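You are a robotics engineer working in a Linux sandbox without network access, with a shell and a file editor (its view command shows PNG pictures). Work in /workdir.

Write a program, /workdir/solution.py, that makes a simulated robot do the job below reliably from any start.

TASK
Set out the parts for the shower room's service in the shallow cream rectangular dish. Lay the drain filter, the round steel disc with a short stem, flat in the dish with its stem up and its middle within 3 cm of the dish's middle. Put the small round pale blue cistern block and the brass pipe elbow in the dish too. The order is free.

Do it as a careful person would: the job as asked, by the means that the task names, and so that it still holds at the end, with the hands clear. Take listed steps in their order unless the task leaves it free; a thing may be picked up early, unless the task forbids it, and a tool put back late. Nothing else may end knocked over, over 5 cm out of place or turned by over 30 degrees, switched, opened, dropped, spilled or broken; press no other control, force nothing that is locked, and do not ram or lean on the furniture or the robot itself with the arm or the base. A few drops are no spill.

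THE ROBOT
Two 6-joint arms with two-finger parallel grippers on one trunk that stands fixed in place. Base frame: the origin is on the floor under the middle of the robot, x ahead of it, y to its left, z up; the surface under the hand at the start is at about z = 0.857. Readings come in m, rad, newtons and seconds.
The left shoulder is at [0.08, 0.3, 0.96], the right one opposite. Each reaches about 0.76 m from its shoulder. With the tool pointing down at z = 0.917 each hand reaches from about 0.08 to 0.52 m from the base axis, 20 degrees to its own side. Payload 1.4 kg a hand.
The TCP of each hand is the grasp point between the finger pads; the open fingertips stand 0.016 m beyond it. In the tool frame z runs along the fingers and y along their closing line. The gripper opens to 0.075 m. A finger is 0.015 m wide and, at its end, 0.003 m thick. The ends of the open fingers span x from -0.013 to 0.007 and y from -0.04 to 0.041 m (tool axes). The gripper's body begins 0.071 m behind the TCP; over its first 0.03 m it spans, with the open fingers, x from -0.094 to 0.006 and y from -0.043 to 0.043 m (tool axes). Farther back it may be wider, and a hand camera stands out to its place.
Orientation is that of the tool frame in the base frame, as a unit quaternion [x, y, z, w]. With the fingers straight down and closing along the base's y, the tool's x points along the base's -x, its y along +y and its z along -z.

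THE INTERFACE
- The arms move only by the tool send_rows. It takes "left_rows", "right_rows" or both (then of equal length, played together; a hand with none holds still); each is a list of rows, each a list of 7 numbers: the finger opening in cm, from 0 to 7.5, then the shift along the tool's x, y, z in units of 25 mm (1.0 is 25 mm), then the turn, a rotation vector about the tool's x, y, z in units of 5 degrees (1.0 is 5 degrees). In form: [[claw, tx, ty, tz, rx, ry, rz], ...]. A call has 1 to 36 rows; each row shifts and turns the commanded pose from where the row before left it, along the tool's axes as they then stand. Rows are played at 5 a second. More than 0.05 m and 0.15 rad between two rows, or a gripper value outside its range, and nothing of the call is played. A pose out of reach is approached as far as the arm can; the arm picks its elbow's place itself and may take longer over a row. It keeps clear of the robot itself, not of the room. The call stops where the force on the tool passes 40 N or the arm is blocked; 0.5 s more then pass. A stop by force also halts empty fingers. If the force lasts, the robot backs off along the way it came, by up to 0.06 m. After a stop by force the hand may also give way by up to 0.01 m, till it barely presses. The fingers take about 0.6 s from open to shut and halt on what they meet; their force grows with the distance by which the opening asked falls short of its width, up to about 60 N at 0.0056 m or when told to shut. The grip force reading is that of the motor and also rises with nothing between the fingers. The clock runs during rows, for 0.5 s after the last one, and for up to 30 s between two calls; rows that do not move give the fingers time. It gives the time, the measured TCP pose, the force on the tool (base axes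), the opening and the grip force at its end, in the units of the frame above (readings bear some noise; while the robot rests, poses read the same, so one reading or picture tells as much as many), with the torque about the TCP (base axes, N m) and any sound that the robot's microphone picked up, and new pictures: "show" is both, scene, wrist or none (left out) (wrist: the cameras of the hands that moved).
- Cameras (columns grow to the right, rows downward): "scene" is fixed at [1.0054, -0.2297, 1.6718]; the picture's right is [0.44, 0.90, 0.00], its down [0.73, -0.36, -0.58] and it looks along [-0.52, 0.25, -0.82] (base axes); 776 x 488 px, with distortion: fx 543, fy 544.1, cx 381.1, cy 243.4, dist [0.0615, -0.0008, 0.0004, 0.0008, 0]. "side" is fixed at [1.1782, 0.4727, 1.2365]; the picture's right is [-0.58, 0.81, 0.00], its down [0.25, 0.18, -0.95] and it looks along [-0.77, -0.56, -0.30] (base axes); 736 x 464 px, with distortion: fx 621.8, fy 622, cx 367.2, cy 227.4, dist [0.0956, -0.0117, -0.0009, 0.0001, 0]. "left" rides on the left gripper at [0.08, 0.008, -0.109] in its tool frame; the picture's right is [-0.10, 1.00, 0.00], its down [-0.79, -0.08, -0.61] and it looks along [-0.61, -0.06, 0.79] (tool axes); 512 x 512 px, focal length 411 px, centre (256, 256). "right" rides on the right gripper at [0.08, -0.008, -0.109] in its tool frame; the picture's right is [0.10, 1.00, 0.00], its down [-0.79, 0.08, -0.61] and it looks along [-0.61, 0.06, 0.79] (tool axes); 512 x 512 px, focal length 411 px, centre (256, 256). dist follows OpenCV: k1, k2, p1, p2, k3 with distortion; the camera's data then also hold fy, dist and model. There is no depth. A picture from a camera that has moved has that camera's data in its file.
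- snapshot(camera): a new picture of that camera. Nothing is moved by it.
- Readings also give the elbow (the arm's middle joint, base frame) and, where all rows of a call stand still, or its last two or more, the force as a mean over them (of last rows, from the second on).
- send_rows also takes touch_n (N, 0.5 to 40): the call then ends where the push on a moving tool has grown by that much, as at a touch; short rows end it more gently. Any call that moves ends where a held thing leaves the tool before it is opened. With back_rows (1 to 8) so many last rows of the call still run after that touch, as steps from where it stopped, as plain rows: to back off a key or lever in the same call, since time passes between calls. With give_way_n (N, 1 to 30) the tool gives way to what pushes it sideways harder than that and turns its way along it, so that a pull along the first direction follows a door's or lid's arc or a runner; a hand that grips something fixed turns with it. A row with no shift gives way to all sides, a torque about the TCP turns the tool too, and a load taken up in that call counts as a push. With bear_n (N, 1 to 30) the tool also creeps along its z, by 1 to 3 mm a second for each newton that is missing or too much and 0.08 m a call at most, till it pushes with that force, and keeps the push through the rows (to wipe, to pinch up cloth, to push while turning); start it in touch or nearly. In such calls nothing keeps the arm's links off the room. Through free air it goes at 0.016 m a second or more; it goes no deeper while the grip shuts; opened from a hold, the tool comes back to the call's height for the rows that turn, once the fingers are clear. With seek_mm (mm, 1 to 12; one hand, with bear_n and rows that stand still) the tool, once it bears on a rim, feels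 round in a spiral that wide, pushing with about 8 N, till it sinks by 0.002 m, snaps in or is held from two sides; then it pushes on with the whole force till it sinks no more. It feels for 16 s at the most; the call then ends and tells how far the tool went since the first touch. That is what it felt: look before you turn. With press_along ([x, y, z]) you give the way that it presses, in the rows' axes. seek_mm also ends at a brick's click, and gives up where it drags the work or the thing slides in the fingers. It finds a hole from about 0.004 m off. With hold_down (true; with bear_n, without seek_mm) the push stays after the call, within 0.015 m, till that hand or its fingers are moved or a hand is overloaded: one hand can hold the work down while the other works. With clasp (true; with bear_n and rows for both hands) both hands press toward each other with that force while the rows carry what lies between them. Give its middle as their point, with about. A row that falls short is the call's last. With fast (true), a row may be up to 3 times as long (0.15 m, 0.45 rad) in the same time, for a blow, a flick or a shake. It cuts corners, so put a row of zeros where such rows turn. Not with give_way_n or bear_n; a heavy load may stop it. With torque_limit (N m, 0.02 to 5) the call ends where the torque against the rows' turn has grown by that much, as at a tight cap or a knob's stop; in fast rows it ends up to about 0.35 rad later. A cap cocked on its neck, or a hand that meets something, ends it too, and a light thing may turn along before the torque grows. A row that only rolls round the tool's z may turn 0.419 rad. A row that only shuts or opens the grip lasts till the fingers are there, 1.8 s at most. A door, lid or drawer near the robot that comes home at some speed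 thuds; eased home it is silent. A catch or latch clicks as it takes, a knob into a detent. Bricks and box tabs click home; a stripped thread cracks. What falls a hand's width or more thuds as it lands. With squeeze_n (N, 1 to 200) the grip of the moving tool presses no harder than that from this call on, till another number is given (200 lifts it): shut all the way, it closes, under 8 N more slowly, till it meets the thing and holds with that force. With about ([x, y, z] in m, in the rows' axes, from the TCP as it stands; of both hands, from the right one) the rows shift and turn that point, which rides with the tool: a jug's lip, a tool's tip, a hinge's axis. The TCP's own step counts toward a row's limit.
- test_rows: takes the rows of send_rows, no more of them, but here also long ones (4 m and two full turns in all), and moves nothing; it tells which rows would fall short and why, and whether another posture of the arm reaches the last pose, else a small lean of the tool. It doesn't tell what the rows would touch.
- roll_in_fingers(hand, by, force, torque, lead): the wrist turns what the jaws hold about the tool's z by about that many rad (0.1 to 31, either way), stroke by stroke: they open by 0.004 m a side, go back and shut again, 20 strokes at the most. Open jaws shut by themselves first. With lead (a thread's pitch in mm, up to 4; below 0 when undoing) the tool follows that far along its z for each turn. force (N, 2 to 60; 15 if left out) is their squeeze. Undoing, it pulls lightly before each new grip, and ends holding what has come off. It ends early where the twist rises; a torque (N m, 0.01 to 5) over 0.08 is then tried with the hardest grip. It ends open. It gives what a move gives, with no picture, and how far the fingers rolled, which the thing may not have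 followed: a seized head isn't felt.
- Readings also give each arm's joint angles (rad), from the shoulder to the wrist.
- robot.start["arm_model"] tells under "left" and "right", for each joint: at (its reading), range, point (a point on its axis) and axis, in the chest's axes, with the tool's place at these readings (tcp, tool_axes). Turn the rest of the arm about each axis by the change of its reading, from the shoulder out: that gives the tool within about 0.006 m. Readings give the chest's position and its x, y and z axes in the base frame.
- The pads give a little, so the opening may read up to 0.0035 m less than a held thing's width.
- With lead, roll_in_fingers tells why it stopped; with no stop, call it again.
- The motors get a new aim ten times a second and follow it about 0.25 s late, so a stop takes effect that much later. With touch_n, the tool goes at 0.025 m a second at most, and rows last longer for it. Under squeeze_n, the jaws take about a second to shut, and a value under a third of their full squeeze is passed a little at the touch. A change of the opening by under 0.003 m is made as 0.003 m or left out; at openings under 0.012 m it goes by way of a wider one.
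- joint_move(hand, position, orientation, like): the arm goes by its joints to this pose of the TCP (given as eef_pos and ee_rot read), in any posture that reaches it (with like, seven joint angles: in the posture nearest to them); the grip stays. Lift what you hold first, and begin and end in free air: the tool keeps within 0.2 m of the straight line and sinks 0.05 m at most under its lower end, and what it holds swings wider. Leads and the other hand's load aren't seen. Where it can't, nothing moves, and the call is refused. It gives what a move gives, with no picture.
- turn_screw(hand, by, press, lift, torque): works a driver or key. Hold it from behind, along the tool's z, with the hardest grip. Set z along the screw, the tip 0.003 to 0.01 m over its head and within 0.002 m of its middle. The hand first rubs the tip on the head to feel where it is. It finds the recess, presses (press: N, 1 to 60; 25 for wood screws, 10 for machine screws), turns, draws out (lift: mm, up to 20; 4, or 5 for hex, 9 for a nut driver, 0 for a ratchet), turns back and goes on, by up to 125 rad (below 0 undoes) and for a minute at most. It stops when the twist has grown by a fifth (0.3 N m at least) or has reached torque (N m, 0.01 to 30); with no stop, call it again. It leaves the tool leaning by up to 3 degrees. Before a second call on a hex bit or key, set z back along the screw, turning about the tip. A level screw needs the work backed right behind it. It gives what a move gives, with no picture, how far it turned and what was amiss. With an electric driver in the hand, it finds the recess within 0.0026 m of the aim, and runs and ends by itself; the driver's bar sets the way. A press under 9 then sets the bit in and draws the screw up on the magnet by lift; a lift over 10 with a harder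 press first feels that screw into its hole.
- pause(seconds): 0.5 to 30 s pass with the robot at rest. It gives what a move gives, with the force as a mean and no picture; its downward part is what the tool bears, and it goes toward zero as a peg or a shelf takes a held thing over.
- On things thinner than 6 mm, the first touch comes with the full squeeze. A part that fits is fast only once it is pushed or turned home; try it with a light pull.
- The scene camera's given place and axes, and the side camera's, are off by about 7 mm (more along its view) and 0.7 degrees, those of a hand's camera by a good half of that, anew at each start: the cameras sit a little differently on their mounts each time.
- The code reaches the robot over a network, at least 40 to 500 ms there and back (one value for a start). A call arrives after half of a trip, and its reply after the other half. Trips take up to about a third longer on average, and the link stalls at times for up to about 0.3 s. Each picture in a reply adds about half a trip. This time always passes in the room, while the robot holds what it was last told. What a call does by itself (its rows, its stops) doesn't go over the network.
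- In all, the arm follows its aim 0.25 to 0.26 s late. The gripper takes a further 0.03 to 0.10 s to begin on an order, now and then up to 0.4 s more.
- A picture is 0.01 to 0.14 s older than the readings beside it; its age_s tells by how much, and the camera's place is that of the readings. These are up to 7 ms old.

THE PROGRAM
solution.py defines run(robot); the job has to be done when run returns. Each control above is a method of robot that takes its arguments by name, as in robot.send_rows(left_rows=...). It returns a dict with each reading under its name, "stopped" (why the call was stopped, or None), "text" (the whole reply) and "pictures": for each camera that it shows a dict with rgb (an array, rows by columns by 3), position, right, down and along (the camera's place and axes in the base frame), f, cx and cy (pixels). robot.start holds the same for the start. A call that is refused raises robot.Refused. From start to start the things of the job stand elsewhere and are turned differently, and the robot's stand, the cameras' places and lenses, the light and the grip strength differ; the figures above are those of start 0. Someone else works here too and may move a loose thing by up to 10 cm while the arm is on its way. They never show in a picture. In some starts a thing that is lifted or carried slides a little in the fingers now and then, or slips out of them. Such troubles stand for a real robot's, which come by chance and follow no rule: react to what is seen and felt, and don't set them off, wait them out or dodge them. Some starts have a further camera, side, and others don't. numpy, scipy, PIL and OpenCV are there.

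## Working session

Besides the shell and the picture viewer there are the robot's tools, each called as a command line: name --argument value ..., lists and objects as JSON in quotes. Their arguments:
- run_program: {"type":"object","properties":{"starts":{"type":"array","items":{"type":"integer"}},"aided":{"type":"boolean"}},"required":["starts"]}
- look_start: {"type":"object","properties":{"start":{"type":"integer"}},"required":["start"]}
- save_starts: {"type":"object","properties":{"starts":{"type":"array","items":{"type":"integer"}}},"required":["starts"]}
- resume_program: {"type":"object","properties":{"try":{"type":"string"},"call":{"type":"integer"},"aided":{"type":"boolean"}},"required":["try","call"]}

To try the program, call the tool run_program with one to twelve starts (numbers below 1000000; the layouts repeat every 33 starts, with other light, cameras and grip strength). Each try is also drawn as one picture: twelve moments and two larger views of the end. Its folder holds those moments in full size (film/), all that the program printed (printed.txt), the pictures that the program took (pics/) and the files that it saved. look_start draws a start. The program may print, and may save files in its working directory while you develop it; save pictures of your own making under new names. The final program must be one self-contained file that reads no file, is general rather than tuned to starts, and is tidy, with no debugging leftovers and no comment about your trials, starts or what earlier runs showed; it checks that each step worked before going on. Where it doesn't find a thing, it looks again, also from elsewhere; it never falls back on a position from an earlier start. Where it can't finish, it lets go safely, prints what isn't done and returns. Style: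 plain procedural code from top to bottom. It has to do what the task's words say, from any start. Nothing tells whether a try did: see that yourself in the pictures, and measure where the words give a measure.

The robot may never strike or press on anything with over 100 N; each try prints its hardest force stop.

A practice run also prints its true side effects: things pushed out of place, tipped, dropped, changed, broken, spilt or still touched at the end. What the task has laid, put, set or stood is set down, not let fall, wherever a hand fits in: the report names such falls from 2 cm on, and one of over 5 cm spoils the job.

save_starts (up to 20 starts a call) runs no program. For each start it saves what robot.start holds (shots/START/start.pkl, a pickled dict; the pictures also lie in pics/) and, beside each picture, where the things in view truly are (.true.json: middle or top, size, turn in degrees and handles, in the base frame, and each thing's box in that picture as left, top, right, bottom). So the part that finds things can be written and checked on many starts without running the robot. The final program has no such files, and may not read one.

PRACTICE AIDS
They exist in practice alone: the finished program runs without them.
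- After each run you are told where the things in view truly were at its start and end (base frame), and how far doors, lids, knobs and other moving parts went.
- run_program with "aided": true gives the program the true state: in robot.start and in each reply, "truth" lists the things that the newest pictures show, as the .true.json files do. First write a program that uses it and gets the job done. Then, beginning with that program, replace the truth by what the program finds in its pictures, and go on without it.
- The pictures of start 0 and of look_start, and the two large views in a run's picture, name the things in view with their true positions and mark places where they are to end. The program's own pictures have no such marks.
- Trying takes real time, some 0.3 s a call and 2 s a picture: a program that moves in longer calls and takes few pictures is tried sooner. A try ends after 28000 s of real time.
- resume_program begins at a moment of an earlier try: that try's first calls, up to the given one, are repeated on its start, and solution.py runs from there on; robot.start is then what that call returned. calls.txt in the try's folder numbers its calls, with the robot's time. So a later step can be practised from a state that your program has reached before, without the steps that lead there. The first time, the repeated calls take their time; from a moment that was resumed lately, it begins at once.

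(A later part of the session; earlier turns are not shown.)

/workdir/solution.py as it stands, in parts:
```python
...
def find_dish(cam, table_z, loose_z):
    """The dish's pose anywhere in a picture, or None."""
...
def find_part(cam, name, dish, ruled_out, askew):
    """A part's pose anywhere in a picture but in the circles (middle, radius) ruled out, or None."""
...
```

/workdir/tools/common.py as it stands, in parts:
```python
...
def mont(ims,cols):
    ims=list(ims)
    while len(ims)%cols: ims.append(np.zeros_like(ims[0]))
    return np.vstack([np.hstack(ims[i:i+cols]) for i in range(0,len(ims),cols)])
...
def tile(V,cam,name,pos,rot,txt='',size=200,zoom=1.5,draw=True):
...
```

```bash
cd /workdir && ls runs/015_start13 runs/015_start13/film; ls runs | tail -20; cat tools/common.py; cat tools/build.py
```

```text
runs/015_start13:
calls.txt
cams.pkl
film
film.png
log.txt
moves.pkl
pics
printed.txt
solution.py
tiles.png

runs/015_start13/film:
00_0s.png
01_77s.png
02_144s.png
03_280s.png
04_398s.png
05_489s.png
06_584s.png
07_653s.png
08_705s.png
09_761s.png
10_808s.png
11_857s.png
009_start9
010_start18
010_start9
011_start18
011_start5
011_start8
011_start9
012_start18
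013_start18
014_start10
014_start18
014_start19
014_start44
014_start66
014_start67
014_start68
014_start69
015_start12
015_start13
015_start3
import json,pickle,glob,numpy as np,cv2,os
NAMES={'drain hair trap':'filter','cream welcome tray':'dish','cistern block':'block','brass elbow':'elbow'}
def starts(): return sorted(int(p.split('/')[-1]) for p in glob.glob('/workdir/shots/*'))
def load(s):
    d=pickle.load(open(f'/workdir/shots/{s}/start.pkl','rb'))
    t=json.load(open(f'/workdir/shots/{s}/pics/000_scene.true.json'))['things']
    T={NAMES[x['name']]:x for x in t if x['name'] in NAMES and 'centre' in x}
    return d,T,t
def proj(p,X):
    X=np.atleast_2d(X)-p['position']
    z=X@p['along']; x=X@p['right']/z; y=X@p['down']/z
    if 'dist' in p:
        k1,k2,p1,p2,k3=p['dist']; r=x*x+y*y; g=1+k1*r+k2*r*r+k3*r**3
        x,y=x*g+2*p1*x*y+p2*(r+2*x*x), y*g+p1*(r+2*y*y)+2*p2*x*y
    return np.stack([p['f']*x+p['cx'],p.get('fy',p['f'])*y+p['cy']],-1)
def mont(ims,cols):
    ims=list(ims)
    while len(ims)%cols: ims.append(np.zeros_like(ims[0]))
    return np.vstack([np.hstack(ims[i:i+cols]) for i in range(0,len(ims),cols)])
def things(r):
    t=r['truth']; t=t['things'] if isinstance(t,dict) else t
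    return t
def T_of(r): return {NAMES[x['name']]:x for x in things(r) if x['name'] in NAMES and 'centre' in x}
def foot(x): return np.r_[x['centre'][:2],x['foot_top_z'][0]+(0.001 if 'elbow' in x['name'] else 0)]
def Rz(deg):
    a=np.radians(deg); return np.array([[np.cos(a),-np.sin(a),0],[np.sin(a),np.cos(a),0],[0,0,1]])
def tile(V,cam,name,pos,rot,txt='',size=200,zoom=1.5,draw=True):
    mid=pos+rot[:,2]*0.01*(name in('dish','filter')); u=V.project(cam,mid); w=zoom*max(V.RADIUS[name],.022)*cam['focal'][0]/np.linalg.norm(mid-cam['pos']); k=2*w/size
    im=cv2.warpAffine(cam['rgb'][...,::-1].copy(),np.array([[k,0,u[0]-w],[0,k,u[1]-w]]),(size,size),flags=cv2.WARP_INVERSE_MAP|cv2.INTER_CUBIC)
    if draw:
      for q in V.outline_in(cam,name,pos,rot)[1]:
        x,y=np.round((q-u+w)/k).astype(int)
        if 0<=x<size and 0<=y<size: im[y,x]=(0,0,255)
    for i,l in enumerate(txt.split('\n')):
        cv2.putText(im,l,(2,11+12*i),0,0.38,(255,255,255),3); cv2.putText(im,l,(2,11+12*i),0,0.38,(160,0,0),1)
    return im
def cams(V,run):
    out=[]
    for c,name,pos,rot,score in pickle.load(open(f'{run}/cams.pkl','rb')):
        out.append((c,name,pos,rot,score))
    return out
def opened(V,c):
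    if 'rgb' not in c:
        im=cv2.imdecode(c['png'],-1); c['rgb']=im[...,:3].copy(); c['clear']=np.float32(im[...,3]/255); c['contrast']=V.contrast_image(c['rgb'])
    return c
def pic(V,path):
    d=json.load(open(path+'.json')); d['rgb']=cv2.imread(path+'.png')[...,::-1]; return V.camera_of(d)
import sys,glob,re
final='final' in sys.argv
out=''
for f in sorted(glob.glob('/workdir/src/[a-e]_*.py')):
    for l in open(f):
        if re.match(r'from [a-e]_\w+ import',l): continue
        if l.startswith('from dev import'): l='import sys; sys.path.insert(0,"/workdir/tools"); '+l
        if final and l.rstrip().endswith('#DEV'): continue
        out+=l
for a in sys.argv[1:]:
    if a.endswith('.py'): out+='\n\n'+open(a).read()
open('/workdir/solution.py','w').write(out)
compile(out,'solution.py','exec'); print(len(out.splitlines()),'lines')
import symtable,builtins
top=symtable.symtable(out,'s','exec'); known={s.get_name() for s in top.get_symbols() if s.is_assigned() or s.is_imported()}
ok=known|set(dir(builtins))|(set() if final else {'LOG','SHOW','NOTE','BEGIN','END'}); used=set()
def walk(t):
    for s in t.get_symbols():
        if s.is_global() and s.is_referenced():
            used.add(s.get_name())
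            if s.get_name() not in ok: print('UNDEFINED',s.get_name(),'in',t.get_name())
    for c in t.get_children(): walk(c)
walk(top); print('unused:',known-used-{'run'})
```

View /workdir/runs/015_start13/film.png

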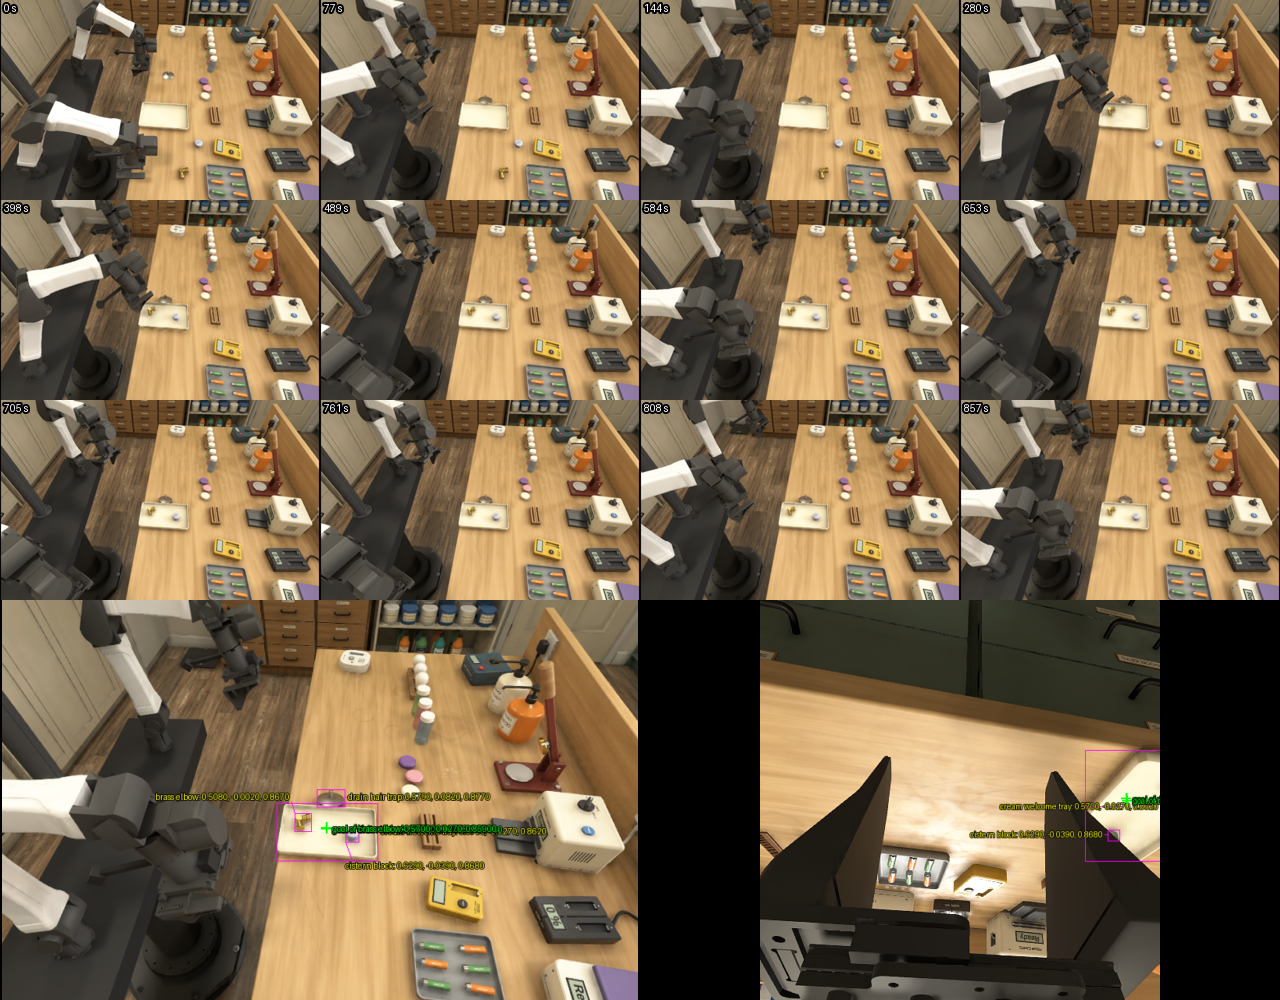

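```bash
cd /workdir && ls runs/015_start13/pics | head -60; ls runs/015_start13/pics | wc -l
```

```text
000_left.json
000_left.png
000_right.json
000_right.png
000_scene.json
000_scene.png
000_side.json
000_side.png
006_scene.json
006_scene.png
009_left.json
009_left.png
010_scene.json
010_scene.png
012_left.json
012_left.png
015_left.json
015_left.png
028_left.json
028_left.png
031_left.json
031_left.png
032_scene.json
032_scene.png
034_left.json
034_left.png
035_scene.json
035_scene.png
037_left.json
037_left.png
038_scene.json
038_scene.png
040_scene.json
040_scene.png
044_scene.json
044_scene.png
048_scene.json
048_scene.png
052_side.json
052_side.png
055_right.json
055_right.png
056_scene.json
056_scene.png
058_right.json
058_right.png
061_right.json
061_right.png
063_right.json
063_right.png
066_scene.json
066_scene.png
070_scene.json
070_scene.png
074_scene.json
074_scene.png
077_side.json
077_side.png
081_right.json
081_right.png
288
```

```bash
cd /workdir && export OMP_NUM_THREADS=1 OPENBLAS_NUM_THREADS=1 && python3 tools/build.py && cat > /tmp/t1.py <<'E'
import sys; sys.path[:0]=['/workdir','/workdir/tools']
import solution as V, common as C, numpy as np, cv2
np.set_printoptions(precision=3,suppress=True)
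cam=C.pic(V,'runs/015_start13/pics/040_scene')
dish=V.find_dish(cam,0.855,0.0005); print(dish[0])
tiles=[]
for askew in (False,True):
    p=V.find_part(cam,'filter',dish,[],askew)
    for a in cam['all']:
        print(askew,round(a[0],2),a[1],a[3],a[4],np.degrees(np.arccos(a[2][2,2])).round())
        tiles.append(C.tile(V,cam,'filter',a[1],a[2],f'{askew} {a[0]:.2f} {a[3]}'))
cv2.imwrite('view/a.png',C.mont(tiles[:24],6))
E
python3 /tmp/t1.py
```

```text
1246 lines
unused: set()
[ 0.572 -0.043  0.855]
False 0.06 [ 0.821 -0.205  0.855] False [-0.024 -0.105  0.498] 0.0
False 0.3 [0.825 0.216 0.855] True [-0.135  0.135 -0.596] 0.0
False 0.28 [ 0.772 -0.307  0.855] True [-0.156 -0.54  -0.745] 0.0
False 0.27 [0.791 0.102 0.855] True [-0.012 -0.164 -0.279] 0.0
False 0.26 [ 0.482 -0.07   0.859] True [ 0.343 -0.529 -0.652] 0.0
False 0.26 [0.81  0.16  0.855] True [-0.113  0.213 -0.462] 0.0
False 0.28 [0.677 0.797 0.855] True [ 0.253 -0.501 -0.683] 0.0
False 0.23 [0.438 1.086 0.855] False [-0.688  0.146  0.094] 0.0
False 0.25 [ 0.657 -0.086  0.859] True [ 0.244 -0.413 -0.493] 0.0
True 0.16 [ 0.821 -0.231  0.873] False [-0.03  -0.098  0.554] 32.0
True 0.38 [0.823 0.207 0.86 ] False [-0.141  0.145 -0.8  ] 9.0
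True 0.39 [ 0.762 -0.316  0.869] True [-0.18  -0.546 -0.75 ] 22.0
True 0.34 [0.807 0.096 0.884] True [-0.101  0.201 -0.412] 52.0
True 0.34 [ 0.485 -0.097  0.878] True [ 0.335 -0.514 -0.63 ] 31.0
True 0.38 [0.799 0.111 0.884] True [ 0.038  0.241 -0.506] 53.0
True 0.35 [0.678 0.796 0.865] True [ 0.229 -0.496 -0.679] 21.0
True 0.34 [ 0.485 -0.097  0.878] True [ 0.335 -0.513 -0.629] 31.0
True 0.37 [0.441 1.047 0.864] False [-0.559 -0.013 -0.061] 15.0
True 0.32 [ 0.649 -0.112  0.878] True [ 0.247 -0.416 -0.499] 30.0
```

View /workdir/view/a.png

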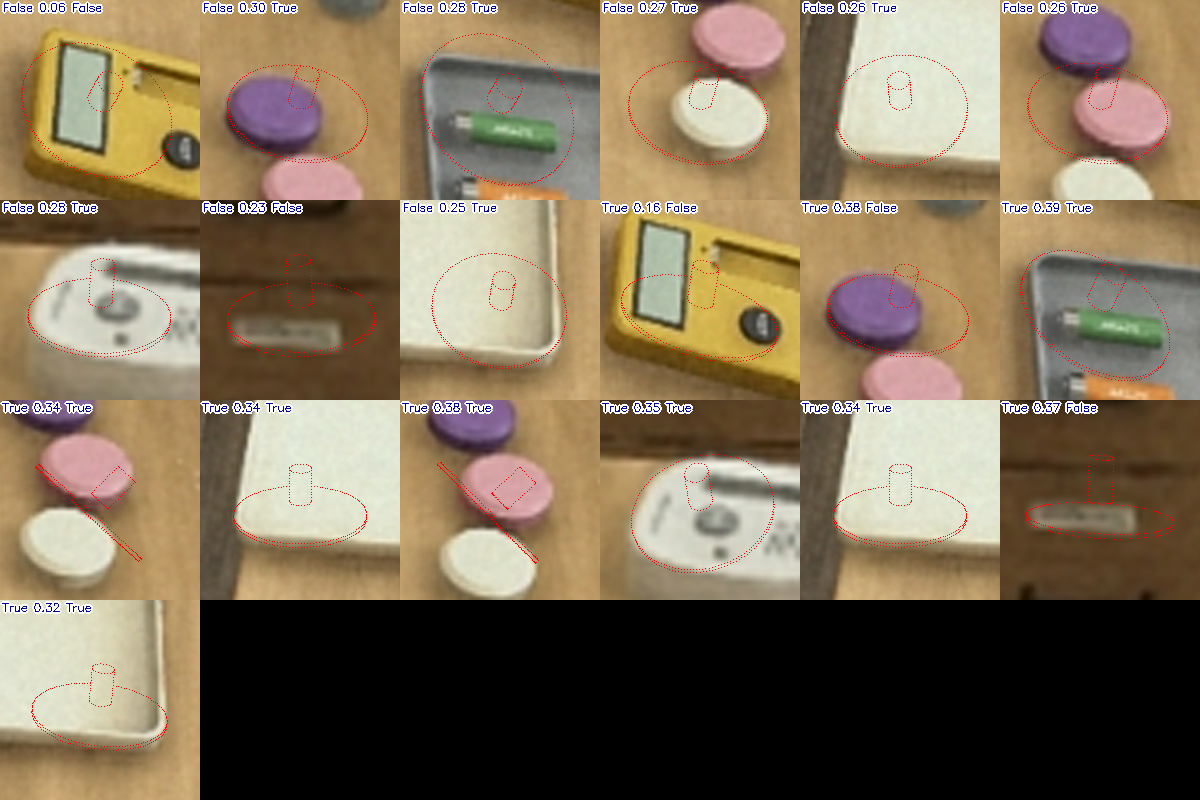

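```bash
cd /workdir && grep -v -e '   move' -e '   down' -e ' release' -e 'dishcheck' -e ' see ' -e ' dish ' runs/015_start12/log.txt | cut -c1-130 | head -70; echo; grep -v -e '   move' -e '   down' -e ' release' -e 'dishcheck' -e ' see ' -e ' dish ' runs/015_start3/log.txt | cut -c1-130 | head -70
```

```text
7  grasp left filter cost 0.0 az -0.0 tilt 40.0 hi 0.0 sh 0.0 open 0.046 grip 9 spare 0.132
7  grasp right filter cost 144.6 az -0.0 tilt 58.0 hi 0.002 sh 0.006 open 0.046 grip 9 spare -0.04
7 fetch filter left
19  grasp left filter cost 0.0 az 0.0 tilt 40.0 hi 0.0 sh 0.0 open 0.046 grip 9 spare 0.12
22  follow filter [-8.6 17.  32.7] None
26  grasp left filter cost 0.0 az -0.0 tilt 40.0 hi 0.0 sh 0.0 open 0.046 grip 9 spare 0.072
26  grasp right filter cost 344.6 az -0.0 tilt 58.0 hi 0.002 sh 0.006 open 0.046 grip 9 spare -0.096
26 fetch filter left
38  grasp left filter cost 0.0 az 0.0 tilt 40.0 hi 0.0 sh 0.0 open 0.046 grip 9 spare 0.071
40  follow filter [ 0.2 -3.4  2.1] 
47  closed 0.0109 29.8
55 TRUTH-dropped filter 0.011 [0.616, 0.22, 0.89] tilt 18
70  grasp left filter cost 0.8 az -41.0 tilt 40.0 hi 0.0 sh 0.0 open 0.048 grip 4 spare 0.028
70  grasp right filter cost 105.8 az 8.0 tilt 58.0 hi 0.0 sh 0.006 open 0.048 grip 10 spare -0.035
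70 fetch filter left
84  grasp left filter cost 0.6 az -41.0 tilt 40.0 hi 0.0 sh 0.0 open 0.047 grip 4 spare 0.031
89  follow filter [-0.9  0.4  1.9] 
97  closed 0.0109 28.4
111  lies filter [5.8 8.2 5.1] tilt 1.0
115  grasp left elbow cost 55.4 az 7.0 tilt 58.0 hi 0.002 sh 0.006 open 0.075 grip 7 spare -0.008
115  grasp right elbow cost 0.0 az -4.0 tilt 40.0 hi 0.0 sh 0.0 open 0.074 grip 0 spare 0.14
115 fetch elbow right
124  lies filter [5.2 8.  4.6] tilt 0.1
129  grasp right elbow cost 0.0 az -1.0 tilt 40.0 hi 0.0 sh 0.0 open 0.074 grip 0 spare 0.132
140  follow elbow [-3.1 -4.7  6.3] 
148  closed 0.0436 29.3
159 TRUTH-dropped elbow -0.005 [0.588, 0.05, 0.889] tilt 29
161  lies filter [5.2 7.7 4.7] tilt 0.3
161  lies elbow [ -0.3 -50.9  14.8] tilt 0.1
168  grasp left block cost 391.0 az 8.0 tilt 58.0 hi 0.006 sh 0.006 open 0.068 grip 10 spare -0.109
168  grasp right block cost 0.2 az -8.0 tilt 50.0 hi 0.0 sh 0.0 open 0.068 grip 8 spare 0.017
168 fetch block right
174  lies filter [5.2 7.7 4.7] tilt 0.3
174  lies elbow [ -0.6 -50.9  14.8] tilt 0.1
181  grasp right block cost 1.2 az -16.0 tilt 52.0 hi 0.0 sh 0.003 open 0.068 grip 7 spare 0.015
184  follow block [-2.7  0.4  2.7] 
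194  closed 0.033 27.0
208 TRUTH-dropped block -0.001 [0.626, 0.073, 0.885] tilt 90
223  lies filter [4.8 7.5 5. ] tilt 0.9
223  lies elbow [  1.5 -57.4  14.8] tilt 0.1
373  grasp left block cost 1783.8 az 8.0 tilt 58.0 hi 0.0 sh 0.006 open 0.073 grip 10 spare -0.327
373  grasp right block cost 167.7 az 0.0 tilt 58.0 hi 0.003 sh 0.006 open 0.075 grip 9 spare -0.051
373 fetch block right
383  lies filter [4.4 8.3 5.1] tilt 1.0
383  lies elbow [ -2.7 -50.3  14.8] tilt 0.1
406  grasp left block cost 1782.1 az 8.0 tilt 58.0 hi 0.0 sh 0.006 open 0.073 grip 10 spare -0.326
406  grasp right block cost 156.6 az 0.0 tilt 58.0 hi 0.003 sh 0.006 open 0.075 grip 9 spare -0.048
406 fetch block right
417  lies filter [4.7 8.1 5. ] tilt 0.7
417  lies elbow [ -1.1 -48.7  14.8] tilt 0.0
437  grasp left block cost 1782.8 az 8.0 tilt 58.0 hi 0.0 sh 0.006 open 0.073 grip 10 spare -0.326
437  grasp right block cost 160.9 az 0.0 tilt 58.0 hi 0.003 sh 0.006 open 0.075 grip 9 spare -0.049
437 fetch block right
447  lies filter [4.9 8.  4.9] tilt 0.6
447  lies elbow [ -2.2 -50.3  14.8] tilt 0.0
467  grasp left block cost 1781.5 az 8.0 tilt 58.0 hi 0.0 sh 0.006 open 0.073 grip 10 spare -0.326
467  grasp right block cost 154.6 az 0.0 tilt 58.0 hi 0.003 sh 0.006 open 0.075 grip 9 spare -0.047
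467 fetch block right
477  lies filter [4.6 8.3 4.9] tilt 0.6
477  lies elbow [ -1.2 -49.   14.8] tilt 0.1
498  grasp left block cost 1783.1 az 8.0 tilt 58.0 hi 0.0 sh 0.006 open 0.073 grip 10 spare -0.326
498  grasp right block cost 158.1 az 0.0 tilt 58.0 hi 0.003 sh 0.006 open 0.075 grip 9 spare -0.049
498 fetch block right
509  lies filter [5.2 7.8 4.7] tilt 0.3
509  lies elbow [ -2.3 -50.2  14.8] tilt 0.0
529  grasp left block cost 1782.0 az 8.0 tilt 58.0 hi 0.0 sh 0.006 open 0.073 grip 10 spare -0.326
529  grasp right block cost 157.4 az 0.0 tilt 58.0 hi 0.003 sh 0.006 open 0.075 grip 9 spare -0.048
529 fetch block right
539  lies filter [4.6 8.2 5.1] tilt 0.9
539  lies elbow [ -2.4 -50.4  14.8] tilt 0.0

6  grasp left filter cost 0.0 az -0.0 tilt 40.0 hi 0.0 sh 0.0 open 0.046 grip 9 spare 0.072
6  grasp right filter cost 244.1 az 8.0 tilt 58.0 hi 0.002 sh 0.006 open 0.046 grip 10 spare -0.075
6 fetch filter left
19  grasp left filter cost 0.0 az 0.0 tilt 40.0 hi 0.0 sh 0.0 open 0.046 grip 9 spare 0.071
21  follow filter [ 21.1  13.4 -31.3] None
25  grasp left filter cost 0.1 az -0.0 tilt 50.0 hi 0.0 sh 0.0 open 0.046 grip 9 spare 0.026
25  grasp right filter cost 438.3 az -0.0 tilt 58.0 hi 0.002 sh 0.006 open 0.046 grip 9 spare -0.121
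25 fetch filter left
37  grasp left filter cost 0.1 az 0.0 tilt 50.0 hi 0.0 sh 0.0 open 0.046 grip 9 spare 0.025
39  follow filter [ 1.8 -0.4 -0.5] 
47  closed 0.0106 28.8
59 TRUTH-dropped filter 0.011 [0.648, 0.126, 0.887] tilt 20
74  grasp left filter cost 0.1 az 16.0 tilt 44.0 hi 0.0 sh 0.0 open 0.047 grip 11 spare 0.028
74  grasp right filter cost 68.0 az 0.0 tilt 58.0 hi 0.0 sh 0.006 open 0.047 grip 9 spare -0.022
74 fetch filter left
88  grasp left filter cost 0.1 az 16.0 tilt 44.0 hi 0.0 sh 0.0 open 0.047 grip 11 spare 0.025
92  follow filter [-1.5 -2.7 -0. ] 
102  closed 0.011 27.1
119  lies filter [ 3.9 -1.6  4.9] tilt 0.6
123  grasp left elbow cost 186.2 az -3.0 tilt 58.0 hi 0.002 sh 0.006 open 0.075 grip 3 spare -0.047
123  grasp right elbow cost 0.4 az -40.0 tilt 34.0 hi 0.0 sh 0.0 open 0.074 grip 1 spare 0.076
123 fetch elbow right
133  lies filter [ 3.  -1.5  4.7] tilt 0.4
137  grasp right elbow cost 0.4 az -39.0 tilt 34.0 hi 0.0 sh 0.0 open 0.074 grip 1 spare 0.086
142  follow elbow [0.2 7.5 2.3] 
150  closed 0.0432 29.6
161 TRUTH-dropped elbow -0.002 [0.554, -0.068, 0.885] tilt 90
175  lies filter [ 2.7 -0.6  4.8] tilt 0.5
183  grasp left elbow cost 1.8 az -36.0 tilt 50.0 hi 0.002 sh 0.0 open 0.075 grip 5 spare 0.022
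183  grasp right elbow cost 0.2 az -9.0 tilt 40.0 hi 0.0 sh 0.0 open 0.057 grip 6 spare 0.105
183 fetch elbow right
221  lies filter [ 2.6 -0.8  4.8] tilt 0.4
227  grasp right elbow cost 1.2 az -9.0 tilt 40.0 hi 0.0 sh 0.0 open 0.055 grip 4 spare 0.096
237  follow elbow [-4.5  4.6  0.1] 
248  closed 0.0247 27.8
367  grasp left elbow cost 0.2 az 26.0 tilt 44.0 hi 0.0 sh 0.0 open 0.074 grip 0 spare 0.021
367  grasp right elbow cost 0.3 az -36.0 tilt 40.0 hi 0.0 sh 0.0 open 0.074 grip 0 spare 0.068
367 fetch elbow left
376  lies elbow [-112.3   35.8   14.8] tilt 0.0
381  grasp left elbow cost 3.5 az -36.0 tilt 47.0 hi 0.002 sh 0.0 open 0.075 grip 0 spare 0.02
391  follow elbow [1.5 5.7 0.2] 
402  closed 0.0432 28.4
424  lies elbow [-75.2 -29.2  14.8] tilt 0.1
430  grasp left block cost 435.6 az 0.0 tilt 58.0 hi 0.006 sh 0.006 open 0.068 grip 9 spare -0.119
430  grasp right block cost 0.1 az 0.0 tilt 50.0 hi 0.0 sh 0.0 open 0.068 grip 9 spare 0.019
430 fetch block right
437  lies filter [ 1.5 -2.5  4.9] tilt 0.6
437  lies elbow [-74.6 -26.4  14.8] tilt 0.0
443  grasp right block cost 0.3 az 0.0 tilt 50.0 hi 0.0 sh 0.0 open 0.068 grip 9 spare 0.015
446  follow block [-1.6  2.6  2.2] 
457  closed 0.0331 27.7
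467 TRUTH-dropped block 0.006 [0.649, -0.116, 0.872] tilt 180
482  lies filter [ 1.5 -2.1  5. ] tilt 0.7
482  lies elbow [-74.1 -28.6  14.8] tilt 0.0
489  grasp left block cost 38.6 az -8.0 tilt 58.0 hi 0.006 sh 0.006 open 0.068 grip 8 spare -0.006
489  grasp right block cost 0.0 az 0.0 tilt 40.0 hi 0.0 sh 0.0 open 0.068 grip 9 spare 0.034
489 fetch block right
496  lies filter [ 1.4 -2.5  4.9] tilt 0.6
496  lies elbow [-74.6 -27.9  14.8] tilt 0.0
503  grasp right block cost 0.0 az 0.0 tilt 40.0 hi 0.0 sh 0.0 open 0.068 grip 9 spare 0.03
505  follow block [-1.5  2.1  1.5] 
516  closed 0.0329 26.2
536  lies filter [ 1.4 -2.5  4.9] tilt 0.6
536  lies elbow [-74.7 -27.1  14.8] tilt 0.0
536  lies block [-68.9  35.1  16.5] tilt 0.1
543 TRUTH OK filter 1,-3 h4 tilt0 | elbow -68,-25 h-2 tilt90 | block -70,35 h4 tilt180
543 END {'block', 'elbow', 'filter'}
```

```bash
cd /workdir && python3 -c "
import cv2
a=cv2.imread('runs/015_start12/tiles.png'); print(a.shape); cv2.imwrite('view/a.png',a[:1280])"
```

```text
(2240, 1600, 3)
```

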